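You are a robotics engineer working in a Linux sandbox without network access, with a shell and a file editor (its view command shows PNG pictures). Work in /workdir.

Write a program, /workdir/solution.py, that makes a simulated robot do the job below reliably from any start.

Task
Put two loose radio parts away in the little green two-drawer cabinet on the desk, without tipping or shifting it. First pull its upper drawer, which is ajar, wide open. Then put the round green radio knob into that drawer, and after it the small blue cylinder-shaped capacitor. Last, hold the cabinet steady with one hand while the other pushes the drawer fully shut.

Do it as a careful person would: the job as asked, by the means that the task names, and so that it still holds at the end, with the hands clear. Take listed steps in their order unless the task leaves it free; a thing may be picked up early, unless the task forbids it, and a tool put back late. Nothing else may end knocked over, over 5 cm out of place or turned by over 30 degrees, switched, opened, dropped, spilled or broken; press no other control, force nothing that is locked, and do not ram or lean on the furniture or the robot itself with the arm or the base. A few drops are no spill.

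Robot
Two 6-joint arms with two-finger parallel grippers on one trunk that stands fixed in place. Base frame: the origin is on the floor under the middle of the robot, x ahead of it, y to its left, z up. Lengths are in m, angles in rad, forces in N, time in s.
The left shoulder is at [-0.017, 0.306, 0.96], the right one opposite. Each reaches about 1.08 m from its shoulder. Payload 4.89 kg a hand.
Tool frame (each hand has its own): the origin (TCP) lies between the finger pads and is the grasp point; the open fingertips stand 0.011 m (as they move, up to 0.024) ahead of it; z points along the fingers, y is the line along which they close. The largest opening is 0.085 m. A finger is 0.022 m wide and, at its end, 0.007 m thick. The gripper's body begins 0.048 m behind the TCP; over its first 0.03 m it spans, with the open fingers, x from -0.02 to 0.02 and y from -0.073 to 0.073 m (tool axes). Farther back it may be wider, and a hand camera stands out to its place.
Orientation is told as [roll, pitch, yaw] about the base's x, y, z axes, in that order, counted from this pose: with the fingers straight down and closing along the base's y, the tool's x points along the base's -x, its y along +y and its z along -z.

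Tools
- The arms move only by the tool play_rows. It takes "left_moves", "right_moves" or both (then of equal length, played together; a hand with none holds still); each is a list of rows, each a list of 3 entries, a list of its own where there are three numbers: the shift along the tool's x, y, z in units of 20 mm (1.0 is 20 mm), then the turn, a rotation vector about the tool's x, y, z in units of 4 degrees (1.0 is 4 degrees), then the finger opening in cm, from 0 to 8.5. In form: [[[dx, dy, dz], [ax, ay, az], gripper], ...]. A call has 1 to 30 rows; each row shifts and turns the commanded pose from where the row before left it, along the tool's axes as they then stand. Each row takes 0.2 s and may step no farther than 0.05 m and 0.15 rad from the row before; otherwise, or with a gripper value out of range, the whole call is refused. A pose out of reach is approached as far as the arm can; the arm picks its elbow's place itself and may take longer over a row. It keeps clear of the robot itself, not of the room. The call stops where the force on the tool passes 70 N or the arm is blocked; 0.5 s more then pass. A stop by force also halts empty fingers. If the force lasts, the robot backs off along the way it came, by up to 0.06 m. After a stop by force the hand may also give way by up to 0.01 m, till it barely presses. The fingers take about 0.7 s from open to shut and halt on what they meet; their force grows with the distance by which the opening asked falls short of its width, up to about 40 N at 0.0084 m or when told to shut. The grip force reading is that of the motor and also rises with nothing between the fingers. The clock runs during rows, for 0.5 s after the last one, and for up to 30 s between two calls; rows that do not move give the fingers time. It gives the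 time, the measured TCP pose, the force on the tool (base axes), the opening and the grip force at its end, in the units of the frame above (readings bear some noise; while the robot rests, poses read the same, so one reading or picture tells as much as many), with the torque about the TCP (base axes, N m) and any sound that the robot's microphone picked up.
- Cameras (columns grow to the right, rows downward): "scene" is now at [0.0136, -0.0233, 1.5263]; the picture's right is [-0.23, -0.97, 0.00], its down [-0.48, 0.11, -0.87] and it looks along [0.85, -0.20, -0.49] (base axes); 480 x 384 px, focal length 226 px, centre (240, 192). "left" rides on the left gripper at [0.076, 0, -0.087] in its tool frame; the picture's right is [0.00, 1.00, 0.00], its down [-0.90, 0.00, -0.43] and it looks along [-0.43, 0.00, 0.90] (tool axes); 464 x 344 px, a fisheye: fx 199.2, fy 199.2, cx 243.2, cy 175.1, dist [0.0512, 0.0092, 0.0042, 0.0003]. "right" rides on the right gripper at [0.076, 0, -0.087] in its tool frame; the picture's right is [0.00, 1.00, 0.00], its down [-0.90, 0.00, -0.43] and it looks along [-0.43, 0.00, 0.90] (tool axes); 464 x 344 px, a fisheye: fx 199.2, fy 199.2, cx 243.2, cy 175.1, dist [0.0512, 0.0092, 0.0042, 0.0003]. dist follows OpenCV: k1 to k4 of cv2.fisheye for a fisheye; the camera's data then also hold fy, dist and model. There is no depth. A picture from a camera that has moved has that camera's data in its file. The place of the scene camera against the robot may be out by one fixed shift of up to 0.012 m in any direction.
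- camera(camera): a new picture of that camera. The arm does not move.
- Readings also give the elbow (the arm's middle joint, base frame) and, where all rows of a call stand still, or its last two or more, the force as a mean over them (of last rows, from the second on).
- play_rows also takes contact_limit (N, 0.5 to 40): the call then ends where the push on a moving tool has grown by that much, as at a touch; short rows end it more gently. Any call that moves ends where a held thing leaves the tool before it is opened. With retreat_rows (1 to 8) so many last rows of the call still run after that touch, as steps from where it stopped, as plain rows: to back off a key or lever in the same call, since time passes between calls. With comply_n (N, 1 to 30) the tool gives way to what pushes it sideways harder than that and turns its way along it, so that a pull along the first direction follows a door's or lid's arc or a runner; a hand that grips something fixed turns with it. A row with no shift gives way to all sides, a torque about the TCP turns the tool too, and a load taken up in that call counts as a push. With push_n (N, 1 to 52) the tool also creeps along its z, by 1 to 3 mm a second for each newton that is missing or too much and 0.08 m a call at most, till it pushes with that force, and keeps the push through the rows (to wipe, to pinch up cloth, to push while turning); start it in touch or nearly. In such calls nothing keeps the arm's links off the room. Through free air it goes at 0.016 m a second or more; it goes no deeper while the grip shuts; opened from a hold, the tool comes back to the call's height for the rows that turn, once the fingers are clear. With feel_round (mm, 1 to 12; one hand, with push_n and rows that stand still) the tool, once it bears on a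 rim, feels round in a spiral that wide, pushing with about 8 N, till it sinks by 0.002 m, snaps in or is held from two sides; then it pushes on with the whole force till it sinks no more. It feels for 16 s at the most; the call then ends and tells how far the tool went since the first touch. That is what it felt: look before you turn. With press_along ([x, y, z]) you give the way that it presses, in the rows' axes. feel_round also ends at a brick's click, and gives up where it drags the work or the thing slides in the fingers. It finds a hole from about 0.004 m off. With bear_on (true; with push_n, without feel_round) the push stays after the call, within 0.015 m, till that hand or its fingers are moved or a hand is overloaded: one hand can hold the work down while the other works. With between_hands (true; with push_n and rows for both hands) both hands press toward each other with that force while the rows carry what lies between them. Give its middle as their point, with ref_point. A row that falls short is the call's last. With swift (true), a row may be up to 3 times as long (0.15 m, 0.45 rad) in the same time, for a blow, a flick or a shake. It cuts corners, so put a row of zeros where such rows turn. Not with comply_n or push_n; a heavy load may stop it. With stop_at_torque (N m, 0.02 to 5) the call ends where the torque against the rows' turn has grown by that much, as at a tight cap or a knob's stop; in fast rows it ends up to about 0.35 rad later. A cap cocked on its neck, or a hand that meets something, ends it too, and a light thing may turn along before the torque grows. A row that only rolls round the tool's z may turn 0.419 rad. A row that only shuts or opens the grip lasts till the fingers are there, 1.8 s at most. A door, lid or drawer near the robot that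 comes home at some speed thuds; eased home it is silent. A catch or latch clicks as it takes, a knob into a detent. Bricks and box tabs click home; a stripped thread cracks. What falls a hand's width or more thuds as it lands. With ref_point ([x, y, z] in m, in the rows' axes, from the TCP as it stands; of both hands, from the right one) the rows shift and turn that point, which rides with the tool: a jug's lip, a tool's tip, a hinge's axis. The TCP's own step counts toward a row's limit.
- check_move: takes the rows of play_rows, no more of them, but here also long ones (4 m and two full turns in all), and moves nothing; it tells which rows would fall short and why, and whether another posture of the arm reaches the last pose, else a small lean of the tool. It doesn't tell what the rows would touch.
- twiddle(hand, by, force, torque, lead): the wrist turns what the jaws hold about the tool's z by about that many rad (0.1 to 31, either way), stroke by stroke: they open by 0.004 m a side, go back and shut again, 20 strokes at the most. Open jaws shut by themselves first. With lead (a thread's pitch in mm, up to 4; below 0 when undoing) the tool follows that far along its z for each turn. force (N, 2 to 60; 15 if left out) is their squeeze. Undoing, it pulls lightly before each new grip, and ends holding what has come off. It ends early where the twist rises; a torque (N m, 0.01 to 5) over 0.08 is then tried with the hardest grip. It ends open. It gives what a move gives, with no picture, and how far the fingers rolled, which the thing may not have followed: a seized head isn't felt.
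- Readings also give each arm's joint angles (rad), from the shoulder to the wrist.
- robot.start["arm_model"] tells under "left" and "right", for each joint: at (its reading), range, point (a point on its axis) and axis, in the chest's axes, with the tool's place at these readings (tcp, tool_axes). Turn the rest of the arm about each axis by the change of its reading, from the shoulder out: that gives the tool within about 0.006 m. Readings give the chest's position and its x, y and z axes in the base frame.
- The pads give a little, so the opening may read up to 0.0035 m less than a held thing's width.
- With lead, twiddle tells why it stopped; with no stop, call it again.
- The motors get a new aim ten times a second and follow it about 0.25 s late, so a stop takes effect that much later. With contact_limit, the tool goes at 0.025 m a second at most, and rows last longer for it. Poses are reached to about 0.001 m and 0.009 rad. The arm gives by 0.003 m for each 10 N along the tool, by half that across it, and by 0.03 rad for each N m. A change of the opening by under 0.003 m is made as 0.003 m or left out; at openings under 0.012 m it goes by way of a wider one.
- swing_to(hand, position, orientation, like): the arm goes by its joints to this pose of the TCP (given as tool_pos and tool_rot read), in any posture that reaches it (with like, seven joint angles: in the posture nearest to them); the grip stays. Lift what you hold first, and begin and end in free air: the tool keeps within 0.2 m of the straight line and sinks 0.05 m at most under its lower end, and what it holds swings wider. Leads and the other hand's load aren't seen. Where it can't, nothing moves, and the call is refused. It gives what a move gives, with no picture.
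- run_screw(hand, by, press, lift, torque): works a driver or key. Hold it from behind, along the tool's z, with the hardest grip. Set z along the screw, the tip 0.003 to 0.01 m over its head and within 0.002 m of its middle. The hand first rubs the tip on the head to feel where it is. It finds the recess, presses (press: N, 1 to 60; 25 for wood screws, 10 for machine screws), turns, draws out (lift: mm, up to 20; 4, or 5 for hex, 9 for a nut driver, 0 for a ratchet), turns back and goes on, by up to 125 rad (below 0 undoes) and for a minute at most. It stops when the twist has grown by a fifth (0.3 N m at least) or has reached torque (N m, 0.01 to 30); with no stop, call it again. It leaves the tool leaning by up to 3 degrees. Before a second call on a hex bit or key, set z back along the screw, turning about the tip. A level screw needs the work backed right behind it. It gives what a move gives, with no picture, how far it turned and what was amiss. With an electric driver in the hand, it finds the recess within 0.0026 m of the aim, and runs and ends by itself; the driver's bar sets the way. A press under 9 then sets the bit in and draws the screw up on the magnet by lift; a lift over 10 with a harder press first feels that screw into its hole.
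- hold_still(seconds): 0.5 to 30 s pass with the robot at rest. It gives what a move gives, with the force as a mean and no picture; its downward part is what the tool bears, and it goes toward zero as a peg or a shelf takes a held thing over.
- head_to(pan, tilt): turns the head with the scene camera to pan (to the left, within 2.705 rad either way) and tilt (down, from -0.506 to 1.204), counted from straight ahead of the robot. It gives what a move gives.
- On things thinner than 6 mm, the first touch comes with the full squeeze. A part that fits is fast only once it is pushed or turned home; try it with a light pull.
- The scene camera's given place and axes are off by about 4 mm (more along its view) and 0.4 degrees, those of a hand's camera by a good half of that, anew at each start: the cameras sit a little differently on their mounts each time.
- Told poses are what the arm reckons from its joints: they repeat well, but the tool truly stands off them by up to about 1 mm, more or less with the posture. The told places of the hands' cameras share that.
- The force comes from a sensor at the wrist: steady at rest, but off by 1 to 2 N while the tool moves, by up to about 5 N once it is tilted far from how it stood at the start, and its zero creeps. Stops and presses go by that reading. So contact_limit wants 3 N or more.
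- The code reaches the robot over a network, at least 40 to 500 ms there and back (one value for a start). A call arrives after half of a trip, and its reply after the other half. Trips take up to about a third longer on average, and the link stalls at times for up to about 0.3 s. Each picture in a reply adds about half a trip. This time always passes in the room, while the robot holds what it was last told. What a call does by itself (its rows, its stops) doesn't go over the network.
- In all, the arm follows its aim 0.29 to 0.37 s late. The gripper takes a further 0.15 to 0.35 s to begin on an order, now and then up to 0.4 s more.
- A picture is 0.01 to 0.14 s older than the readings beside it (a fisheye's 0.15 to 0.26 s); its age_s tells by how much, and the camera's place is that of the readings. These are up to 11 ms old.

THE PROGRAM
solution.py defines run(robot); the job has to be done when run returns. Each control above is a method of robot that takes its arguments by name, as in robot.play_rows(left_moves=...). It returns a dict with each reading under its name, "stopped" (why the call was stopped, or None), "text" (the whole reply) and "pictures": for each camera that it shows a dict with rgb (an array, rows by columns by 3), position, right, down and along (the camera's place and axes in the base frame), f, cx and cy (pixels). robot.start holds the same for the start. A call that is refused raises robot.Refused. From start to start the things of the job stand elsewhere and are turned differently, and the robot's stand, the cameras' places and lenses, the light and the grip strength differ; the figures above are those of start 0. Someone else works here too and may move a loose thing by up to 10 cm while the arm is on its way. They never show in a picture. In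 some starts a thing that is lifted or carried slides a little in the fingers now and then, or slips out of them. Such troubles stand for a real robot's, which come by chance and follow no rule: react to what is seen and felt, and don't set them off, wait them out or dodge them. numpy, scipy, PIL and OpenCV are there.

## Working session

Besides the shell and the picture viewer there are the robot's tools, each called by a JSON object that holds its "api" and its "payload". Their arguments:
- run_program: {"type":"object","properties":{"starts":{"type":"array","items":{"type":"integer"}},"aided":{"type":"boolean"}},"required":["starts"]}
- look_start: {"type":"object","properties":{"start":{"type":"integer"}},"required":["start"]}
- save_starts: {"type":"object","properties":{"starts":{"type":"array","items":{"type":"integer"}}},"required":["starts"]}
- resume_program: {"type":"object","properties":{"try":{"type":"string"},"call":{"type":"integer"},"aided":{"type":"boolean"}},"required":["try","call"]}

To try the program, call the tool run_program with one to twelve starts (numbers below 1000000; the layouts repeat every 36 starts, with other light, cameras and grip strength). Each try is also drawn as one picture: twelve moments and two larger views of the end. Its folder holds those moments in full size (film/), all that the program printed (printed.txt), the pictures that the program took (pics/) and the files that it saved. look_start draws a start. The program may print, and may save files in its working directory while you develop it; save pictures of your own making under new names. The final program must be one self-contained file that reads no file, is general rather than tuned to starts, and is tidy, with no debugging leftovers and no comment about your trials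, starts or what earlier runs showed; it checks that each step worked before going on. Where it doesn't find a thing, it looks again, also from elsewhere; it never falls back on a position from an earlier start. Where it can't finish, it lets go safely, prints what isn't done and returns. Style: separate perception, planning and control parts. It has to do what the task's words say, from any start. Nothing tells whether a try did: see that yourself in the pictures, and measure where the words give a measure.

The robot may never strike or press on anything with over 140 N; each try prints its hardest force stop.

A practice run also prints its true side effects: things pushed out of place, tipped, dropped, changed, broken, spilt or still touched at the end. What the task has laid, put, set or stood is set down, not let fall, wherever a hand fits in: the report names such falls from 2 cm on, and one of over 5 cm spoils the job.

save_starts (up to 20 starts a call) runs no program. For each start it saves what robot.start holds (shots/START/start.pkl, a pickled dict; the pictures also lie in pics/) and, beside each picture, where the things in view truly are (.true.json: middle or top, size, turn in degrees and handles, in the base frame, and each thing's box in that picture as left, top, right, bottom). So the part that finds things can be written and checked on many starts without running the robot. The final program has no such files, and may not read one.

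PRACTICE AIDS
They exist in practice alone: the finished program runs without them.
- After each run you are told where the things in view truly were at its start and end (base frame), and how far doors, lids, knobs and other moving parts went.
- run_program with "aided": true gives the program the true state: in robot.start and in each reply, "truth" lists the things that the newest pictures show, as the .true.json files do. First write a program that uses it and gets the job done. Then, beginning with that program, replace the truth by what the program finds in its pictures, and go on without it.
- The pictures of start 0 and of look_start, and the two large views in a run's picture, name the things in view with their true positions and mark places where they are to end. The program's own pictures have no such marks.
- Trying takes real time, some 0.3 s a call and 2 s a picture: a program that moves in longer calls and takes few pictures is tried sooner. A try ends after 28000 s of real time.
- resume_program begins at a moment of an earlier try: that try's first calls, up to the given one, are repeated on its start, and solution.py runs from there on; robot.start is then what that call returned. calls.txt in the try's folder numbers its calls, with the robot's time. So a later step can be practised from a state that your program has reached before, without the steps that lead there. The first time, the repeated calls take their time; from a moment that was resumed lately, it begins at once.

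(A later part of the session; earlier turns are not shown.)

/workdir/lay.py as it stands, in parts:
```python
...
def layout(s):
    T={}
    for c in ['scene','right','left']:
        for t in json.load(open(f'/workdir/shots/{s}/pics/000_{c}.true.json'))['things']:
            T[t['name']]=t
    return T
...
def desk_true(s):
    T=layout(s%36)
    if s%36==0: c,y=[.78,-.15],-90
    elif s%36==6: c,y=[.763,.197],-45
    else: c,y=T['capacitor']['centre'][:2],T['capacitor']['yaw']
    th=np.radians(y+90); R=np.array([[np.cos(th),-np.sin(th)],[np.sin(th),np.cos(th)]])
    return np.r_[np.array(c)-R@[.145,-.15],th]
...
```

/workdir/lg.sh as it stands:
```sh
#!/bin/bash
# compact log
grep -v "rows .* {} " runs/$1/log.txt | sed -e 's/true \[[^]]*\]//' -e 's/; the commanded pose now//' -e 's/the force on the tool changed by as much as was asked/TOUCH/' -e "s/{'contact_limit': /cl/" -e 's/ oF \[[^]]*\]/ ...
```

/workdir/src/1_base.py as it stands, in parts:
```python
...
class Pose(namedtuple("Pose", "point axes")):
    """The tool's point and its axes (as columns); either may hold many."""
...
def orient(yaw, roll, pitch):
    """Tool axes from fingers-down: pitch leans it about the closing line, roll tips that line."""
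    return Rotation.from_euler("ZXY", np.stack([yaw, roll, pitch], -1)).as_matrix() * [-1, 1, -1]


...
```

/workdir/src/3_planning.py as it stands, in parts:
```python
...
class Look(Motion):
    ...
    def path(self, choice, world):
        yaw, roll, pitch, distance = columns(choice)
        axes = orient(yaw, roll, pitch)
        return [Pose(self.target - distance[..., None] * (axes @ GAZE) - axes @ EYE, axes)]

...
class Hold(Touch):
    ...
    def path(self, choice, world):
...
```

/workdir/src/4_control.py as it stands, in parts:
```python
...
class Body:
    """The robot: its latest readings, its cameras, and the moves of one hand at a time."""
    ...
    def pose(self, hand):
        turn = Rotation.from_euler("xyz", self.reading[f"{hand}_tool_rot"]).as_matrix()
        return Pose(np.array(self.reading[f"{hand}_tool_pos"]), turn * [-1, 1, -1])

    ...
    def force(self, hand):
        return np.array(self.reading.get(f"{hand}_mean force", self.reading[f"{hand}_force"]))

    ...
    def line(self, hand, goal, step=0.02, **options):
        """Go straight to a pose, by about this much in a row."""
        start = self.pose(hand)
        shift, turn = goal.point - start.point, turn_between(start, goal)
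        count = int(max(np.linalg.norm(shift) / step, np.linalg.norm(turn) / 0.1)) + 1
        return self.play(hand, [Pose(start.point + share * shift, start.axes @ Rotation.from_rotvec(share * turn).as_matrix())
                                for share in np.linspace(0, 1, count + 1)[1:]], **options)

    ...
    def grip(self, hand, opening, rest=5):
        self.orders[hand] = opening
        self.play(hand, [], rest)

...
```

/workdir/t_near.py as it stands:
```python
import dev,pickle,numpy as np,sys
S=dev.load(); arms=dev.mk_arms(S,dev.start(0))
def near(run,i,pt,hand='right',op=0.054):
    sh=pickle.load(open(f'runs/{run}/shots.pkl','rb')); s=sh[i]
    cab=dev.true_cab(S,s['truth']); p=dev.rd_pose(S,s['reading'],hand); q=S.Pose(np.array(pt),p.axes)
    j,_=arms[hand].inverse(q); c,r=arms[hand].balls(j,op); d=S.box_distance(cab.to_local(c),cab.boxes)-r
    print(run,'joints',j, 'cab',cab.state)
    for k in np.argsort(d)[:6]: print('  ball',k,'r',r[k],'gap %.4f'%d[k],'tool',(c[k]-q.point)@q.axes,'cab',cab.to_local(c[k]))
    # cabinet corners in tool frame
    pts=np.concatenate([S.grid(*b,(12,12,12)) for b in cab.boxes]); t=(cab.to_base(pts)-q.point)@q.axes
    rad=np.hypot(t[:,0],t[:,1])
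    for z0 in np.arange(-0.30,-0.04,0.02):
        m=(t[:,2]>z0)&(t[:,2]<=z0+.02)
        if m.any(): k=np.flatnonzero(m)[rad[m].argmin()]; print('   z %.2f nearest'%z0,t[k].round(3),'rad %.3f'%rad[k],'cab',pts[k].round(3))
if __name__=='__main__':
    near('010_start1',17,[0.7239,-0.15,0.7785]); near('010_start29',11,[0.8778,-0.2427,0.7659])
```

```bash
cd /workdir && ./lg.sh 010_start6 | head -220
```

```text
   0.0 desk [0.7959 0.0253 0.735 ] 0.7809998540245033
   0.0 >> measure_cabinet (real 1)
   0.0    plan left Look c0.1 m2.42 [-2.347  0.273  0.352  0.28 ]
   7.6   picture 0 left
   7.6    fit_cab 1 0.22 err [  5.3   1.  112.1  -7.5] 
   7.6    fit_cab 1 0.27 err [  8.9  -4.9 116.5 -18. ] 
   7.6    fit_cab 1 0.80 err [ 4.2 -1.3 -0.1 -4.6] 
   7.6    fit_cab 1 0.73 err [  26.9   -1.3 -179.4   -5.5] 
   7.6    plan left Look c0.4 m2.23 [-0.235 -0.121 -0.34   0.28 ]
  14.6   picture 1 left
  14.6    fit_cab 1 0.96 err [ 2.4  5.4 -0.4 -1.7] 
  14.6    fit_cab 1 0.96 err [ 2.4  5.4 -0.4 -1.7] 
  14.6    plan left Look c0.1 m2.54 [ 1.786 -0.18   0.361  0.28 ]
  20.7   picture 2 left
  20.7    fit_cab 1 0.90 err [-1.5  0.6  0.4 -0.7] 
  20.7    fit_cab 1 0.86 err [-1.6  0.5  0.7 -3.1] 
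  20.7    fit_cab 3 0.87 err [ 1.3  0.6 -0.  -1.3]  [ 1.7 -1.7 -4.3 -1.8 -0.  -0.1]
  20.7    put 0.68 knob [1.0386 0.1996 0.7435] up err [-2.4 -1.4  0.5] tilt 0
  20.7    put 0.47 capacitor [0.8343 0.1941 0.749 ] up err [ 0.3 -3.9 -6. ] tilt 0
  20.7    put 0.68 knob [1.0377 0.1984 0.7435] up err [-3.3 -2.6  0.5] tilt 0
  20.7    put 0.57 capacitor [0.8319 0.1945 0.749 ] up err [-2.1 -3.5 -6. ] tilt 0
  20.7    put 0.52 capacitor [0.8355 0.1939 0.749 ] up err [ 1.5 -4.1 -6. ] tilt 0
  20.7 >> pull_drawer (real 45)
  20.7    plan left Hold c0.1 m2.62 [ 3.108 -0.401  0.    -0.025 -0.     0.47 ]
  20.7    plan right Pull c0.4 m1.22 [ 1.552  0.15  -0.157 -0.     0.181  0.006  0.537]
  20.7    plan right Hold c0.1 m2.40 [-2.144 -0.572 -0.001 -0.022 -0.002  0.788]
  20.7    plan left Pull c0.7 m1.28 [ 1.561  0.201 -0.536 -0.009  0.182  0.006  0.418]
  20.7    plan right Pull c1.1 m1.23 [-1.56  -0.238  0.876 -0.035  0.18   0.006  0.9  ]
  20.7    plan left Hold c0.1 m2.56 [-0.165  0.398  0.024 -0.025 -0.     0.679]
  20.7 >> ready_pair (real 51)
  46.3 >> confirm_cabinet (real 92)
  46.3   picture 3 left
  46.3    fit_cab 1 0.08 err [ 30.  -47.5   7.4  -1.2] 
  46.3 >> measure_cabinet (real 94)
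  46.3    plan left Look c0.3 m2.26 [-1.212  0.395 -0.108  0.28 ]
  58.0   picture 4 left
  58.0    fit_cab 1 0.36 err [ 34.9 -50.4   7.5  -4.4] 
  58.0    fit_cab 1 0.43 err [ 38.3 -31.6   3.8 -23.5] 
  58.0    fit_cab 1 0.90 err [ 1.9  0.6 -0.1 -0.7] 
  58.0    fit_cab 1 0.88 err [   2.6    0.6 -179.9  -26.1] 
  58.0    plan left Look c0.4 m2.25 [ 0.724 -0.493 -0.04   0.28 ]
  65.1   picture 5 left
  65.1    fit_cab 1 0.88 err [ 1.8  0.5 -0.2 -0.4] 
  65.1    fit_cab 1 0.88 err [ 1.9  0.5 -0.2 -0.4] 
  65.1    fit_cab 2 0.87 err [ 1.9  0.5 -0.1 -0.5] 
  65.1    put 0.71 knob [1.0386 0.1991 0.7435] up err [-2.4 -1.9  0.5] tilt 0
  65.1    put 0.61 capacitor [0.8329 0.1937 0.749 ] up err [-1.1 -4.3 -6. ] tilt 0
  65.1    put 0.67 knob [1.0391 0.1983 0.7435] up err [-1.9 -2.7  0.5] tilt 0
  65.1    put 0.78 capacitor [0.833  0.1942 0.749 ] up err [-1.  -3.8 -6. ] tilt 0
  65.1 !! confirm_cabinet the cabinet has been moved
  65.1 !! ready_pair the cabinet has been moved
  65.1 !! pull_drawer the cabinet has been moved
  65.1 >> pull_drawer (real 130)
  65.1    plan left Hold c0.1 m2.37 [ 1.736  0.033 -0.626 -0.024 -0.002  0.485]
  65.1    plan right Pull c0.4 m1.30 [ 1.573  0.201 -0.255 -0.     0.182  0.007  0.899]
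  65.1    plan right Hold c0.2 m2.31 [ 1.173  0.692 -0.14   0.009 -0.007  0.276]
  65.1    plan left Pull c0.6 m1.36 [ 1.557  0.259 -0.571 -0.     0.182  0.007  0.319]
  65.1    plan right Pull c0.7 m1.20 [ 1.573  0.436 -0.009  0.001  0.181  0.006  0.52 ]
  65.1    plan left Hold c0.2 m2.19 [ 1.116  0.343 -0.527 -0.026 -0.007  0.351]
  65.1 >> ready_pair (real 135)
  86.5 >> confirm_cabinet (real 171)
  86.5   picture 6 left
  86.5    fit_cab 1 0.91 err [ 0.9 -0.3 -0.2 -0.1] 
  86.5 >> hold_cabinet (real 173)
  86.5      rows left 4 cl6.0} [1.0136, 0.0665, 0.9684] F [-1.44, 1.69, -0.55] w 0.0  
  89.1      rows left 15 cl3.5} [1.0136, 0.0657, 0.9611] F [-0.5, 1.7, 0.3] w 0.0 stopped in row 12 (left hand): TOUCH l 
  92.2      rows left 10 {'push_n': 22.0, 'bear_on': True} [1.0133, 0.0657, 0.9611] F [-3.06, 2.22, 18.24] w 0.0  
  94.9 >> confirm_cabinet (real 189)
  94.9   picture 7 right
  94.9    fit_cab 1 0.54 err [ 2.2  3.5 -2.4 -3.9] 
  94.9 >> measure_cabinet (real 190)
  94.9    plan left Look c0.4 m2.18 [-1.171  0.461 -0.197  0.28 ]
 106.6   picture 8 left
 106.6    fit_cab 1 0.89 err [ 1.9  0.2 -0.1 -0.8] 
 106.6    fit_cab 1 0.88 err [ 1.9  0.2 -0.1 -0.8] 
 106.6    plan left Look c0.3 m2.25 [ 0.724 -0.492 -0.041  0.28 ]
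 112.7   picture 9 left
 112.7    fit_cab 1 0.88 err [ 1.5  0.5 -0.3 -0.5] 
 112.7    fit_cab 1 0.88 err [ 1.5  0.5 -0.3 -0.4] 
 112.7    fit_cab 2 0.89 err [ 1.7  0.4 -0.2 -0.5] 
 112.7    put 0.76 knob [1.0381 0.1995 0.7435] up err [-2.9 -1.5  0.5] tilt 0
 112.7    put 0.69 knob [1.0389 0.199  0.7435] up err [-2.1 -2.   0.5] tilt 0
 112.7    put 0.75 capacitor [0.8339 0.1938 0.749 ] up err [-0.1 -4.2 -6. ] tilt 0
 124.7 >> hold_cabinet (real 250)
 124.7      rows left 4 cl6.0} [1.0132, 0.0668, 0.9679] F [-1.44, 1.68, -0.45] w 0.0  
 127.0      rows left 14 cl3.5} [1.0139, 0.0666, 0.9612] F [-1.7, 1.7, -0.1] w 0.0 stopped in row 12 (left hand): TOUCH l 
 130.1      rows left 10 {'push_n': 22.0, 'bear_on': True} [1.0132, 0.0664, 0.9611] F [-1.15, 1.81, 18.09] w 0.0  
 132.8      rows right 4 cl6.0} [0.9507, -0.0833, 0.9789] F [-0.06, -0.1, 0.25] w 0.0452  
 135.9      rows right 5 cl6.0} [0.9568, -0.0718, 0.9259] F [0.26, -0.01, 0.03] w 0.0452  
 139.2      rows right 30 cl22} [0.9113, -0.1481, 0.9274] F [2.4, 3.6, 0.8] w 0.046  
 146.0      rows right 4 cl22} [0.9082, -0.1534, 0.9278] F [2.1, 3.82, 0.17] w 0.0456  
 153.3 >> measure_cabinet (real 312)
 153.3    plan left Look c0.4 m2.19 [-1.203  0.451 -0.195  0.28 ]
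 162.4   picture 10 left
 162.4    fit_cab 1 0.93 err [ 1.7  0.7 -0.2 -0.7] 
 162.4    fit_cab 1 0.93 err [ 1.7  0.7 -0.2 -0.7] 
 162.4    plan left Look c0.3 m2.24 [ 0.716 -0.505  0.022  0.28 ]
 168.7   picture 11 left
 168.7    fit_cab 1 0.86 err [ 1.3  0.6 -0.2 -0.2] 
 168.7    fit_cab 1 0.91 err [ 1.3  0.6 -0.3 -0.9] 
 168.7    fit_cab 2 0.85 err [ 1.5  0.6 -0.2 -0.3] 
 168.7    put 0.73 knob [1.0384 0.1988 0.7435] up err [-2.6 -2.2  0.5] tilt 0
 168.7    put 0.79 capacitor [0.8333 0.194  0.749 ] up err [-0.7 -4.  -6. ] tilt 0
 168.7 >> find knob (real 343)
 168.7 >> sight knob (real 343)
 168.7    plan left Look c0.3 m2.06 [ 0.11   0.025 -0.281  0.352]
 173.1   picture 12 left
 173.1    put 0.89 knob [1.0385 0.1993 0.7435] up err [-2.5 -1.7  0.5] tilt 0
 173.1    plan left Grasp c0.5 m1.90 [-0.335  0.    -0.57   0.     1.     0.209]
 173.1    plan right Grasp c725.5 m-19.49 [-2.912 -0.15   0.993  0.008  0.515  0.22 ]
 173.1 >> pick_up (real 353)
 178.8      rows left 5 cl6.0} [0.9256, 0.2384, 0.9437] F [-1.01, 1.41, -0.33] w 0.0544  
 181.9      rows left 10 cl6.0} [1.0057, 0.2108, 0.81] F [-1.31, 1.55, -1.01] w 0.0544  
 189.3 >> inspect (real 377)
 189.3   picture 13 left
 189.3    fit_part 2 0.88 knob [1.0423 0.2002 0.7435] up err [ 1.3 -0.8  0.5] tilt 0
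 189.3    put 1.00 knob [1.0423 0.2002 0.7435] up err [ 1.3 -0.8  0.5] tilt 0
 189.3      rows left 3 cl6.0} [1.0181, 0.2089, 0.7971] F [-2.04, 1.23, -0.8] w 0.0544  
 191.5      rows left 14 cl6.0} [1.0357, 0.2029, 0.7679] F [-1.16, 1.28, -0.57] w 0.0544  
 205.9    plan left SetDown c9.8 m0.08 [ 1.502 -0.014 -1.3    0.161 -0.016  0.386]
 205.9 >> set_aside (real 414)
 205.9    plan left SetDown c0.1 m2.97 [ 1.186 -0.002 -0.519  0.003 -0.005  0.33 ]
 222.8 >> set_down (real 449)
 222.8      rows left 3 cl6.0} [0.7935, 0.2159, 0.9962] F [0.71, 1.34, 0.8] w 0.0212  
 224.2      rows left 30 cl6.0} [0.8008, 0.2338, 0.879] F [0.5, 0.8, 0.8] w 0.0212  
 230.9      rows left 27 cl6.0} [0.8061, 0.2479, 0.7808] F [0.31, 0.65, 0.6] w 0.0212  
 237.1      rows left 30 cl3.5} [0.8074, 0.2496, 0.7751] F [0.1, 1.1, 1.1] w 0.0212 stopped in row 13 (left hand): TOUCH l 
 249.9    put 1.00 knob [0.8096 0.2551 0.7503] up err [0.6 0.1 0.3] tilt 0
 249.9 >> find knob (real 507)
 249.9 >> sight knob (real 507)
 249.9    plan left Look c0.2 m4.80 [ 0.04  -0.    -0.177  0.334]
 257.6   picture 14 left
 257.6    put 0.94 knob [0.8085 0.2547 0.7435] up err [-0.5 -0.3 -6.5] tilt 0
 257.6    put 0.92 capacitor [0.8332 0.1957 0.749 ] up err [-0.8 -2.3 -6. ] tilt 0
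 257.6    plan left Grasp c0.0 m2.77 [-1.11   0.     0.015  0.     1.     0.05 ]
 257.6    plan right Grasp c0.3 m2.06 [ 0.674 -0.    -0.427  0.     0.974  0.12 ]
 257.6 >> pick_up (real 526)
 264.3      rows left 11 cl6.0} [0.809, 0.2536, 0.8165] F [-0.65, 0.05, 0.59] w 0.0544  
 272.5      rows left 3 cl6.0} [0.8089, 0.254, 0.8154] F [-0.43, -0.03, 1.39] w 0.0544  
 273.8 >> inspect (real 552)
 273.8   picture 15 left
 273.8    fit_part 2 0.86 knob [0.8099 0.2528 0.747 ] up err [ 0.9 -2.2 -3. ] tilt 0
 273.8    put 1.00 knob [0.8099 0.2528 0.747 ] up err [ 0.9 -2.2 -3. ] tilt 0
 273.8      rows left 3 cl6.0} [0.8099, 0.2522, 0.8048] F [-0.11, 0.63, 0.41] w 0.0544  
 275.7      rows left 14 cl6.0} [0.8099, 0.2521, 0.77] F [-0.62, 0.91, 0.97] w 0.0544  
 289.3    plan left SetDown c12.2 m0.12 [ 1.575  0.001 -1.3    0.127 -0.014  0.101]
 289.3 >> set_aside (real 592)
 289.3    plan left SetDown c0.0 m3.79 [-0.965 -0.004  0.016  0.005 -0.005  0.694]
 300.1 >> set_down (real 614)
 300.1      rows left 30 cl6.0} [0.7736, 0.2171, 0.8772] F [-1.0, 0.4, 1.0] w 0.0224  
 306.8      rows left 27 cl6.0} [0.7725, 0.2181, 0.7795] F [-0.36, 0.36, 0.94] w 0.0224  
 313.0      rows left 30 cl3.5} [0.7726, 0.2183, 0.7701] F [-0.8, -0.1, 1.4] w 0.0224 stopped in row 16 (left hand): TOUCH l 
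 326.2    put 1.00 knob [0.7724 0.2188 0.7471] up err [ 6.4 -6.2  0.1] tilt 17
 326.2 >> find knob (real 675)
 326.2 >> sight knob (real 675)
 326.2    plan left Look c0.2 m5.94 [-0.133 -0.    -0.174  0.338]
 329.7   picture 16 left
 329.7    put 0.94 knob [0.7684 0.2225 0.7435] up err [ 2.4 -2.5 -3.5] tilt 17
 329.7    put 0.90 capacitor [0.8334 0.1967 0.749 ] up err [-0.6 -1.3 -6. ] tilt 0
 329.7    plan left Grasp c0.0 m2.72 [ 1.898  0.     0.018 -0.     1.     0.054]
 329.7    plan right Grasp c0.2 m1.85 [ 1.116 -0.    -0.268 -0.     0.879  0.125]
 329.7 >> pick_up (real 685)
 338.1      rows left 11 cl6.0} [0.7682, 0.2237, 0.8212] F [-0.83, 0.41, 0.69] w 0.054  
 346.0      rows left 3 cl6.0} [0.768, 0.2236, 0.8153] F [-0.57, 0.42, 0.96] w 0.054  
 347.4 >> inspect (real 714)
 347.4   picture 17 left
 347.4    fit_part 2 0.88 knob [0.7666 0.2227 0.7496] up err [ 0.6 -2.3  2.6] tilt 17
 347.4    put 1.00 knob [0.7666 0.2227 0.7496] up err [ 0.6 -2.3  2.6] tilt 17
 347.4      rows left 3 cl6.0} [0.7664, 0.2235, 0.8075] F [-0.83, -0.02, 1.06] w 0.054  
 349.2      rows left 14 cl6.0} [0.7662, 0.2227, 0.7727] F [-0.87, 0.16, 0.86] w 0.054  
 362.6    plan left SetDown c12.1 m0.13 [ 1.571 -0.    -1.3    0.127 -0.014  0.402]
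 362.6 >> set_aside (real 754)
 362.6    plan left SetDown c0.0 m4.53 [-0.776 -0.002  0.017  0.004 -0.001  0.532]
 377.8 >> set_down (real 781)
 377.8      rows left 30 cl6.0} [0.7594, 0.1795, 0.8776] F [-1.2, 0.3, 0.3] w 0.0208  
 384.7      rows left 27 cl6.0} [0.7573, 0.1807, 0.7803] F [-0.5, 0.26, 0.87] w 0.0208  
 390.8      rows left 30 cl3.5} [0.7574, 0.1807, 0.7791] F [-0.2, 0.0, 1.6] w 0.0208 stopped in row 5 (left hand): TOUCH li 
 401.8    put 1.00 knob [0.7572 0.1808 0.7558] up err [ 0.2 -0.2  5.8] tilt 0
 401.8 >> find knob (real 837)
 401.8 >> sight knob (real 837)
 401.8    plan left Look c0.2 m6.69 [-0.195  0.    -0.176  0.328]
 404.9   picture 18 left
 404.9    put 0.94 knob [0.7574 0.1809 0.7435] up err [ 0.4 -0.1 -6.5] tilt 0
 404.9    put 0.89 capacitor [0.834  0.1959 0.749 ] up err [ 0.  -2.1 -6. ] tilt 0
 404.9    plan left Grasp c0.0 m3.58 [-0.006 -0.     0.012 -0.     0.974  0.059]
 404.9    plan right Grasp c0.1 m2.70 [ 0.655  0.    -0.156  0.     0.979  0.132]
 404.9 >> pick_up (real 846)
 410.1      rows left 11 cl6.0} [0.7584, 0.1809, 0.8261] F [-0.95, 0.32, 0.86] w 0.0544  
 417.8      rows left 3 cl6.0} [0.7584, 0.1807, 0.8158] F [-0.73, 0.57, 1.11] w 0.0544  
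 419.4 >> inspect (real 870)
 419.4   picture 19 left
 419.4    fit_part 2 0.83 knob [0.7605 0.1813 0.7435] up err [ 3.5  0.3 -6.5] tilt 0
 419.4    put 1.00 knob [0.7605 0.1813 0.7435] up err [ 3.5  0.3 -6.5] tilt 0
 419.4      rows left 3 cl6.0} [0.7607, 0.181, 0.8006] F [-0.81, 0.37, 0.88] w 0.0544  
 421.4      rows left 14 cl6.0} [0.7604, 0.181, 0.7661] F [-0.59, 0.28, 0.57] w 0.0544  
 435.2    plan left SetDown c12.1 m0.07 [ 1.188  0.047 -1.3    0.168 -0.009  0.63 ]
 435.2 >> set_aside (real 912)
 435.2    plan left SetDown c0.0 m3.80 [ 2.252 -0.     0.012  0.005 -0.005  0.425]
 449.3 >> set_down (real 939)
 449.3      rows left 30 cl6.0} [0.7724, 0.2171, 0.8755] F [-1.1, -0.2, 1.3] w 0.026  
 456.0      rows left 27 cl6.0} [0.7732, 0.2162, 0.7755] F [-0.56, 0.14, 0.53] w 0.026  
 462.2      rows left 28 cl3.5} [0.7729, 0.217, 0.7664] F [-1.2, -0.4, 1.3] w 0.026 stopped in row 15 (left hand): TOUCH l 
 475.3    put 1.00 knob [0.773  0.2171 0.7438] up err [-2.   2.1 -6.2] tilt 0
 475.3 >> find knob (real 990)
 475.3 >> sight knob (real 990)
 475.3    plan left Look c0.2 m6.00 [-0.124 -0.    -0.174  0.341]
 481.7   picture 20 left
 481.7    put 0.93 knob [0.776  0.2146 0.7435] up err [ 1.  -0.4 -6.5] tilt 0
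 481.7    put 0.90 capacitor [0.8335 0.196  0.749 ] up err [-0.5 -2.  -6. ] tilt 0
 481.7    plan left Grasp c0.1 m3.72 [-1.035 -0.    -0.054  0.     0.832  0.11 ]
 481.7    plan right Grasp c0.1 m2.37 [ 0.599  0.    -0.284 -0.     0.999  0.059]
 481.7 >> pick_up (real 1002)
 487.6      rows left 8 cl6.0} [0.7729, 0.219, 0.876] F [-0.74, 0.13, 0.56] w 0.0544  
 493.4      rows left 5 cl6.0} [0.7739, 0.2177, 0.8159] F [-1.18, 0.18, 0.55] w 0.0544  
 496.9 >> inspect (real 1029)
 496.9   picture 21 left
 496.9    fit_part 2 0.88 knob [0.7779 0.2125 0.7442] up err [ 2.9 -2.5 -5.8] tilt 0
 496.9    put 1.00 knob [0.7779 0.2125 0.7442] up err [ 2.9 -2.5 -5.8] tilt 0
 496.9      rows left 3 cl6.0} [0.7773, 0.2144, 0.8018] F [-1.12, -0.07, 0.56] w 0.0544  
 498.9      rows left 14 cl6.0} [0.7779, 0.2131, 0.7677] F [-1.34, 0.07, 0.72] w 0.0544  
```

```bash
cd /workdir && cat > /tmp/a.py <<'E'
import sys; sys.path.insert(0,'/workdir')
import t_near
t_near.near('010_start15',5,[0.8906,-0.3384,0.7931])
t_near.near('010_start15',7,[0.8892, -0.3405, 0.7682])
t_near.near('010_start1',17,[0.7239,-0.15,0.7785]); t_near.near('010_start29',11,[0.8778,-0.2427,0.7659])
E
python /tmp/a.py; cat runs/010_start15/printed.txt; cat t_free.py
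```

```text
010_start15 joints [0.0282 1.1328 0.7138 1.722  1.8902 2.1893] cab [ 0.752  -0.398   0.5264  0.025 ]
  ball 158 r 0.04 gap 0.0062 tool [-0.   0.  -0.1] cab [0.1752 0.0038 0.1523]
  ball 75 r 0.0065 gap 0.0130 tool [-0.0075 -0.0556 -0.0463] cab [0.1292 0.0379 0.0997]
  ball 77 r 0.0065 gap 0.0140 tool [-0.0075 -0.0572 -0.0541] cab [0.1305 0.041  0.107 ]
  ball 73 r 0.0065 gap 0.0143 tool [-0.0075 -0.0541 -0.0384] cab [0.1279 0.0348 0.0925]
  ball 159 r 0.042 gap 0.0145 tool [-0.     0.    -0.125] cab [0.1815 0.0093 0.1759]
  ball 79 r 0.0065 gap 0.0152 tool [-0.0075 -0.0587 -0.0619] cab [0.1317 0.044  0.1142]
   z -0.14 nearest [-0.068 -0.028 -0.124] rad 0.074 cab [0.11  0.005 0.195]
   z -0.12 nearest [-0.06 -0.03 -0.1 ] rad 0.068 cab [0.11  0.005 0.17 ]
   z -0.10 nearest [-0.036 -0.023 -0.08 ] rad 0.043 cab [0.129 0.004 0.144]
   z -0.08 nearest [-0.038 -0.017 -0.076] rad 0.042 cab [ 0.129 -0.002  0.141]
   z -0.06 nearest [-0.046 -0.026 -0.043] rad 0.052 cab [ 0.11  -0.005  0.111]
010_start15 joints [0.0285 1.1472 0.7551 1.7879 1.9002 2.0424] cab [ 0.752  -0.398   0.5407  0.0249]
  ball 158 r 0.04 gap 0.0057 tool [ 0.   0.  -0.1] cab [0.1725 0.0016 0.1272]
  ball 159 r 0.042 gap 0.0079 tool [ 0.     0.    -0.125] cab [0.1788 0.0073 0.1507]
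  ball 81 r 0.0065 gap 0.0086 tool [-0.0075 -0.0603 -0.0697] cab [0.1243 0.0399 0.0986]
  ball 83 r 0.0065 gap 0.0090 tool [-0.0075 -0.0618 -0.0776] cab [0.1254 0.043  0.1059]
  ball 95 r 0.011 gap 0.0104 tool [ 0.     -0.0618 -0.0776] cab [0.1313 0.0469 0.1034]
  ball 79 r 0.0065 gap 0.0112 tool [-0.0075 -0.0587 -0.0619] cab [0.1233 0.0368 0.0913]
   z -0.18 nearest [-0.041 -0.08  -0.161] rad 0.090 cab [0.11  0.058 0.195]
   z -0.16 nearest [-0.061 -0.045 -0.143] rad 0.076 cab [0.11  0.016 0.187]
   z -0.14 nearest [-0.061 -0.037 -0.125] rad 0.072 cab [0.11  0.005 0.17 ]
   z -0.12 nearest [-0.038 -0.025 -0.102] rad 0.046 cab [0.129 0.002 0.141]
   z -0.10 nearest [-0.043 -0.017 -0.1  ] rad 0.047 cab [ 0.129 -0.007  0.141]
   z -0.08 nearest [-0.039 -0.04  -0.062] rad 0.056 cab [0.11  0.005 0.103]
   z -0.06 nearest [-0.044 -0.031 -0.06 ] rad 0.054 cab [ 0.11  -0.005  0.103]
010_start1 joints [0.2523 0.7473 1.7529 2.9099 1.7301 0.3501] cab [ 0.732  -0.334   1.2917  0.1089]
  ball 158 r 0.04 gap 0.0076 tool [-0.   0.  -0.1] cab [0.1684 0.1004 0.1341]
  ball 149 r 0.007 gap 0.0087 tool [-0.013   0.0239 -0.0505] cab [0.1968 0.0716 0.0948]
  ball 89 r 0.007 gap 0.0105 tool [-0.013  -0.0238 -0.0505] cab [0.1496 0.0645 0.0948]
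  ball 151 r 0.007 gap 0.0108 tool [-0.013   0.0185 -0.0638] cab [0.1907 0.0763 0.1068]
  ball 79 r 0.0065 gap 0.0111 tool [-0.0075 -0.0587 -0.0619] cab [0.1137 0.0691 0.1028]
  ball 77 r 0.0065 gap 0.0115 tool [-0.0075 -0.0572 -0.0541] cab [0.1157 0.066  0.0957]
   z -0.16 nearest [-0.052 -0.093 -0.148] rad 0.107 cab [0.08 0.06 0.2 ]
   z -0.14 nearest [-0.059  0.016 -0.121] rad 0.061 cab [0.191 0.058 0.178]
   z -0.12 nearest [-0.054 -0.007 -0.102] rad 0.054 cab [0.169 0.052 0.159]
   z -0.10 nearest [-0.044 -0.007 -0.081] rad 0.044 cab [0.169 0.052 0.135]
   z -0.08 nearest [-0.031  0.016 -0.06 ] rad 0.035 cab [0.191 0.058 0.111]
   z -0.06 nearest [-0.027  0.016 -0.053] rad 0.032 cab [0.191 0.058 0.103]
010_start29 joints [0.2061 1.0749 1.3467 3.0776 2.1278 0.6   ] cab [ 0.831  -0.387   1.1316  0.1105]
  ball 158 r 0.04 gap 0.0011 tool [-0.   0.  -0.1] cab [0.1616 0.0922 0.0982]
  ball 77 r 0.0065 gap 0.0082 tool [-0.0075 -0.0572 -0.0541] cab [0.0992 0.0621 0.0729]
  ball 75 r 0.0065 gap 0.0084 tool [-0.0075 -0.0556 -0.0463] cab [0.0999 0.0561 0.0676]
  ball 73 r 0.0065 gap 0.0091 tool [-0.0075 -0.0541 -0.0384] cab [0.1006 0.0502 0.0624]
  ball 69 r 0.0065 gap 0.0097 tool [-0.0075 -0.0525 -0.0306] cab [0.1012 0.0442 0.0571]
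  ball 71 r 0.0065 gap 0.0097 tool [-0.0075 -0.0525 -0.0306] cab [0.1012 0.0442 0.0571]
   z -0.16 nearest [-0.091  0.035 -0.144] rad 0.098 cab [0.192 0.058 0.195]
   z -0.14 nearest [-0.066  0.035 -0.121] rad 0.075 cab [0.192 0.058 0.162]
   z -0.12 nearest [-0.058  0.014 -0.1  ] rad 0.059 cab [0.17  0.052 0.141]
   z -0.10 nearest [-0.035  0.014 -0.08 ] rad 0.038 cab [0.17  0.052 0.111]
   z -0.08 nearest [-0.034  0.003 -0.076] rad 0.034 cab [0.159 0.052 0.107]
   z -0.06 nearest [-0.048 -0.016 -0.06 ] rad 0.051 cab [0.137 0.033 0.107]
Trying again: the fingers met something on the way down.
Done: both parts are in the drawer, and it is shut.
pictures 24 real 946 s
import dev,pickle,numpy as np,cv2,re,glob,sys
S=dev.load()
P=[];C=[]
for run in sorted(glob.glob('runs/0*/log.txt')):
    run=run[:-8]
    try: sh=pickle.load(open(run+'/shots.pkl','rb'))
    except Exception: continue
    if not isinstance(sh[0],dict): continue
    L=open(run+'/log.txt').read().splitlines(); cur=None
    for l in L:
        m=re.search(r'picture (\d+) (\w+)',l)
        if m: i=int(m[1]); cur=i if ('inspect' in sh[i]['who'] or 'confirm_cabinet' in sh[i]['who']) and 'card file' in sh[i]['truth'] else None; continue
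        m=re.search(r"rows (\w+) \d+ \{'contact[^}]*\} (\[[^]]*\])",l)
        if m and cur is not None and m[1]==sh[cur]['cam'] and cur+1<len(sh) and '22' not in l[:50] and '4.5' not in l[:50]:
            s=sh[cur]; a,b=dev.true_cab(S,s['truth']),dev.true_cab(S,sh[cur+1]['truth'])
            if abs(a.slide-b.slide)>.003: continue
            q=S.Pose(np.array(eval(m[2])),dev.rd_pose(S,s['reading'],m[1]).axes)
            pts=np.concatenate([e[0]+(e[1]-e[0])*np.linspace(0,1,80)[:,None] for box in b.sheets for e in S.box_edges(box)])
            t=(b.to_base(pts)-q.point)@q.axes
            (C if b.offset_from(a)>.003 else P).append(t)
            if b.offset_from(a)>.003: print(run,cur,l[:90])
P=np.concatenate(P);C=np.concatenate(C)
row=[]
for y0,y1 in((0,.012),(.012,.025),(.025,.04)):
    im=np.full((560,460,3),255,np.uint8); f=lambda x,z:(int(230+x*2600),int(80-z*2600))
    for x in np.arange(-.08,.081,.01): cv2.line(im,f(x,.03),f(x,-.2),(225,225,225) if abs(x)>.001 else (0,0,0))
    for z in np.arange(-.18,.03,.01): cv2.line(im,f(-.1,z),f(.1,z),(225,225,225) if round(z*100)%5 else (120,120,120))
    for A,col in((P,(0,150,0)),(C,(0,0,255))):
        for t in A[(np.abs(A[:,1])>=y0)&(np.abs(A[:,1])<y1)]: cv2.circle(im,f(t[0],t[2]),1,col,-1)
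    row.append(im)
cv2.imwrite('v/a.png',np.hstack(row))
```

```bash
cd /workdir && python -c "
import lay
for s in (0,1,2,3,4):
    T=lay.layout(s); print(s,lay.desk_true(s),T['card file']['centre'],T['card file']['yaw'],T.get('capacitor',{}).get('centre'))
"
cat src/1_base.py src/2_perception.py src/3_planning.py src/4_control.py > solution.py
cat >> solution.py <<'E'

def run(robot):
    b = Body(robot); h = "left"; Y = 0.08; EDGE = 0.635
    def P(x, z, yaw=0.0): return Pose(np.array([x, Y, z]), orient(np.float64(yaw), np.float64(0), np.float64(0)))
    b.orders[h] = 0.0
    b.line(h, P(0.56, 0.95), rest=2); b.line(h, P(0.58, 0.742), rest=2, contact_limit=6)
    s = b.line(h, P(0.645, 0.742), 0.0012, contact_limit=3); b.grip(h, 0.0, 3)
    print("edge by finger", b.pose(h).point, b.force(h), s)
    edge = b.pose(h).point[0] + 0.011
    if abs(edge - EDGE) > 0.012: return
    for yaw, offs in ((0, (0.024, 0.030, 0.036, 0.041, 0.046, 0.051, 0.056)), (0.5, (0.040, 0.046, 0.052)), (-0.5, (0.040, 0.046, 0.052))):
        for off in offs:
            b.line(h, P(edge - 0.07, 0.76, yaw), 0.012); b.line(h, P(edge - off, 0.735, yaw), 0.01, rest=2); b.line(h, P(edge - off, 0.70, yaw), 0.01, rest=2, contact_limit=5)
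            s = b.line(h, P(edge - off, 0.58, yaw), 0.003, contact_limit=3.5)
            p = b.pose(h).point
            print("yaw", yaw, "off %.4f" % (edge - p[0]), "z behind %.4f" % (0.735 - p[2]), "F", b.force(h), "T", b.reading[h + "_torque"], "touch" if s else "free")
            b.line(h, P(edge - off - 0.004, 0.735, yaw), 0.012)
    b.line(h, P(0.56, 0.95), rest=2)
E
```

```text
0 [0.635 0.    0.   ] [0.864, -0.354, 0.835] -65.0 None
1 [0.585 0.    0.   ] [0.732, -0.334, 0.835] 164.0 [0.73, -0.15, 0.755]
2 [0.585 0.    0.   ] [0.858, -0.341, 0.835] -68.0 [0.73, -0.15, 0.755]
3 [0.585 0.    0.   ] [0.731, -0.345, 0.835] -18.0 [0.73, -0.15, 0.755]
4 [0.585 0.    0.   ] [0.715, -0.409, 0.835] -112.0 [0.73, -0.15, 0.755]
```

{"api": "run_program", "payload": {"starts": [0], "aided": true}}

```text
start 0: the program ran to its end; ended at 212 s after 72 calls; force stops 0; side effects: none; picture: runs/011_start0/film.png
truly, at the start (base frame, m): upper card file drawer middle [0.821, -0.374, 0.869], slid to 0.025 (shut 0.0, open 0.116); radio knob middle [0.948, -0.19, 0.743], turned 55.0 degrees; card file middle [0.864, -0.354, 0.835], turned -65.0 degrees
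truly, at the end (base frame, m): upper card file drawer middle [0.821, -0.374, 0.869], slid to 0.025 (shut 0.0, open 0.116); radio knob middle [0.948, -0.19, 0.743], turned 55.0 degrees; card file middle [0.864, -0.354, 0.835], turned -65.0 degrees; radio notes middle [0.789, 0.107, 0.76], its own corners [[0.796, -0.021, 0.759], [0.912, 0.07, 0.76], [0.783, 0.235, 0.76], [0.666, 0.144, 0.76]], 100% lying open; booklet middle [0.789, 0.107, 0.756], turned 12.0 degrees; booklet middle [0.793, 0.106, 0.748], turned 6.0 degrees; booklet middle [0.794, 0.116, 0.74], turned 3.0 degrees; booklet middle [0.772, -0.15, 0.738], turned -82.0 degrees; paper clamp jaw middle [0.901, 0.279, 0.755], turned to -0.0 degrees (shut 0.0, open 28.0); rain notes middle [0.757, 0.432, 0.758], its own corners [[0.642, 0.374, 0.758], [0.773, 0.305, 0.758], [0.871, 0.49, 0.758], [0.741, 0.56, 0.758]], 100% lying open; paper clamp middle [0.9, 0.28, 0.742], turned -50.0 degrees; booklet middle [0.757, 0.426, 0.746], turned -2.0 degrees; booklet middle [0.757, 0.432, 0.754], turned -11.0 degrees
truly, parts that move: upper card file drawer slides from 0 (shut) to 116 (open) mm: 25 at the start, 25 to 25 on the way, 25 at the end; paper clamp jaw turns from 0 (shut) to 28 (open) degrees: -0 at the start, -0 to -0 on the way, -0 at the end; right desk door turns from 0 (shut) to 100 (open) degrees: 0 at the start, 0 to 0 on the way, 0 at the end; left desk door turns from 0 (shut) to 100 (open) degrees: 0 at the start, 0 to 0 on the way, 0 at the end
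edge by finger [0.629  0.0807 0.7426] [-0.7   0.18 -0.33] stopped in row 14 (left hand): the force on the tool changed by as much as was asked; the commanded pose now lies on the row's line, as far along as the tool got
yaw 0 off 0.0239 z behind 0.0832 F [-0.5  0.   0. ] T [-0.01, -0.05, -0.01] touch
yaw 0 off 0.0293 z behind 0.0838 F [0.  0.2 0.4] T [-0.05, -0.02, 0.0] touch
yaw 0 off 0.0361 z behind 0.0832 F [0.2 0.3 0.5] T [-0.07, 0.0, 0.01] touch
yaw 0 off 0.0409 z behind 0.0834 F [-0.2  0.5  0.4] T [-0.09, -0.02, 0.0] touch
yaw 0 off 0.0460 z behind 0.0835 F [ 0.2  0.9 -0.3] T [-0.14, 0.02, 0.01] touch
yaw 0 off 0.0513 z behind 0.0832 F [0.1 0.  0.5] T [-0.04, -0.01, -0.03] touch
yaw 0 off 0.0556 z behind 0.1540 F [0.1 0.5 0.3] T [-0.08, 0.0, 0.0] free
yaw 0.5 off 0.0403 z behind 0.0834 F [0.3 0.5 1.7] T [-0.08, -0.01, -0.02] touch
yaw 0.5 off 0.0461 z behind 0.0834 F [0.1 0.7 0.6] T [-0.09, 0.04, -0.01] touch
yaw 0.5 off 0.0512 z behind 0.0835 F [-0.2  1.1  0.9] T [-0.13, -0.03, -0.01] touch
yaw -0.5 off 0.0398 z behind 0.0834 F [ 0.2  0.2 -0.3] T [-0.04, 0.03, 0.01] touch
yaw -0.5 off 0.0462 z behind 0.0836 F [-0.2  0.8  0.3] T [-0.12, -0.01, 0.01] touch
yaw -0.5 off 0.0520 z behind 0.0835 F [0.8 0.4 1.2] T [-0.09, 0.04, -0.01] touch
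```

```bash
cd /workdir && cat src/1_base.py src/2_perception.py src/3_planning.py src/4_control.py > solution.py
cat >> solution.py <<'E'

def run(robot):
    b = Body(robot); h = "left"; Y = 0.08
    def P(x, z, yaw=0.0): return Pose(np.array([x, Y, z]), orient(np.float64(yaw), np.float64(0), np.float64(0)))
    b.orders[h] = 0.0
    b.line(h, P(0.54, 0.95), rest=2)
    edge = 0.640; last = 0.0
    for yaw, offs in ((0, (0.0535,)), (0.6, (0.056, 0.062, 0.068)), (-0.6, (0.056, 0.062)), (-1.57, (0.056, 0.066, 0.076)), (-2.4, (0.056, 0.066, 0.076, 0.086)),
                      (-3.14, (0.03, 0.045, 0.06, 0.075, 0.09, 0.10, 0.11))):
        b.line(h, P(edge - 0.10, 0.90, last), 0.015); b.line(h, P(edge - 0.10, 0.90, yaw), 0.015, rest=2); last = yaw
        for off in offs:
            b.line(h, P(edge - off, 0.745, yaw), 0.012, rest=2)
            s = b.line(h, P(edge - off, 0.59, yaw), 0.004, contact_limit=3.5)
            p = b.pose(h).point
            print("yaw", yaw, "off %.4f" % (edge - p[0]), "z behind %.4f" % (0.735 - p[2]), "T", b.reading[h + "_torque"], "touch" if s else "free")
            b.line(h, P(edge - off - 0.002, 0.745, yaw), 0.012)
    b.line(h, P(0.54, 0.95, last), rest=2)
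E
```

```text
(no output)
```

{"api": "run_program", "payload": {"starts": [0], "aided": true}}

```text
start 0: the program ran to its end; ended at 306 s after 85 calls; force stops 0; side effects: none; picture: runs/012_start0/film.png
truly, at the start (base frame, m): upper card file drawer middle [0.821, -0.374, 0.869], slid to 0.025 (shut 0.0, open 0.116); radio knob middle [0.948, -0.19, 0.743], turned 55.0 degrees; card file middle [0.864, -0.354, 0.835], turned -65.0 degrees
truly, at the end (base frame, m): upper card file drawer middle [0.821, -0.374, 0.869], slid to 0.025 (shut 0.0, open 0.116); radio knob middle [0.948, -0.19, 0.743], turned 55.0 degrees; card file middle [0.864, -0.354, 0.835], turned -65.0 degrees; radio notes middle [0.79, 0.107, 0.76], its own corners [[0.796, -0.021, 0.759], [0.913, 0.07, 0.76], [0.783, 0.235, 0.76], [0.667, 0.144, 0.76]], 100% lying open; booklet middle [0.79, 0.107, 0.756], turned 12.0 degrees; booklet middle [0.793, 0.106, 0.748], turned 6.0 degrees; booklet middle [0.794, 0.116, 0.74], turned 3.0 degrees; booklet middle [0.772, -0.15, 0.738], turned -82.0 degrees
truly, parts that move: upper card file drawer slides from 0 (shut) to 116 (open) mm: 25 at the start, 25 to 25 on the way, 25 at the end; paper clamp jaw turns from 0 (shut) to 28 (open) degrees: -0 at the start, -0 to -0 on the way, -0 at the end; right desk door turns from 0 (shut) to 100 (open) degrees: 0 at the start, 0 to 0 on the way, 0 at the end; left desk door turns from 0 (shut) to 100 (open) degrees: 0 at the start, 0 to 0 on the way, 0 at the end
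yaw 0 off 0.0528 z behind 0.1453 T [-0.03, -0.16, 0.02] free
yaw 0.6 off 0.0561 z behind 0.1464 T [-0.06, -0.01, 0.01] free
yaw 0.6 off 0.0624 z behind 0.1458 T [0.0, 0.02, 0.02] free
yaw 0.6 off 0.0684 z behind 0.1459 T [-0.08, 0.0, 0.01] free
yaw -0.6 off 0.0570 z behind 0.1460 T [-0.11, 0.0, 0.01] free
yaw -0.6 off 0.0624 z behind 0.1460 T [-0.03, 0.03, -0.01] free
yaw -1.57 off 0.0565 z behind 0.0552 T [-0.08, -0.05, 0.0] touch
yaw -1.57 off 0.0652 z behind 0.1455 T [-0.09, 0.01, 0.0] free
yaw -1.57 off 0.0763 z behind 0.1461 T [-0.1, -0.02, 0.02] free
yaw -2.4 off 0.0550 z behind 0.0837 T [-0.02, -0.05, -0.01] touch
yaw -2.4 off 0.0652 z behind 0.0837 T [-0.11, 0.02, -0.02] touch
yaw -2.4 off 0.0755 z behind 0.0927 T [-0.08, 0.07, 0.0] touch
yaw -2.4 off 0.0856 z behind 0.1461 T [-0.06, 0.02, 0.01] free
yaw -3.14 off 0.0297 z behind 0.0588 T [-0.1, 0.08, -0.03] touch
yaw -3.14 off 0.0446 z behind 0.0693 T [-0.07, 0.07, -0.03] touch
yaw -3.14 off 0.0599 z behind 0.0834 T [-0.04, -0.02, 0.0] touch
yaw -3.14 off 0.0747 z behind 0.0836 T [-0.12, 0.05, 0.0] touch
yaw -3.14 off 0.0894 z behind 0.0887 T [-0.14, 0.11, -0.03] touch
yaw -3.14 off 0.0995 z behind 0.1455 T [-0.18, 0.14, -0.02] free
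yaw -3.14 off 0.1095 z behind 0.1449 T [-0.15, 0.08, 0.0] free
```

```bash
cd /workdir && ls runs/012_start0/film | head -20; python -c "
import cv2,glob
for f in sorted(glob.glob('runs/012_start0/film/*'))[:3]: print(f,cv2.imread(f).shape)"
```

```text
00_0s.png
01_19s.png
02_42s.png
03_62s.png
04_84s.png
05_110s.png
06_131s.png
07_159s.png
08_188s.png
09_222s.png
10_264s.png
11_306s.png
runs/012_start0/film/00_0s.png (400, 640, 3)
runs/012_start0/film/01_19s.png (400, 640, 3)
runs/012_start0/film/02_42s.png (400, 640, 3)
```

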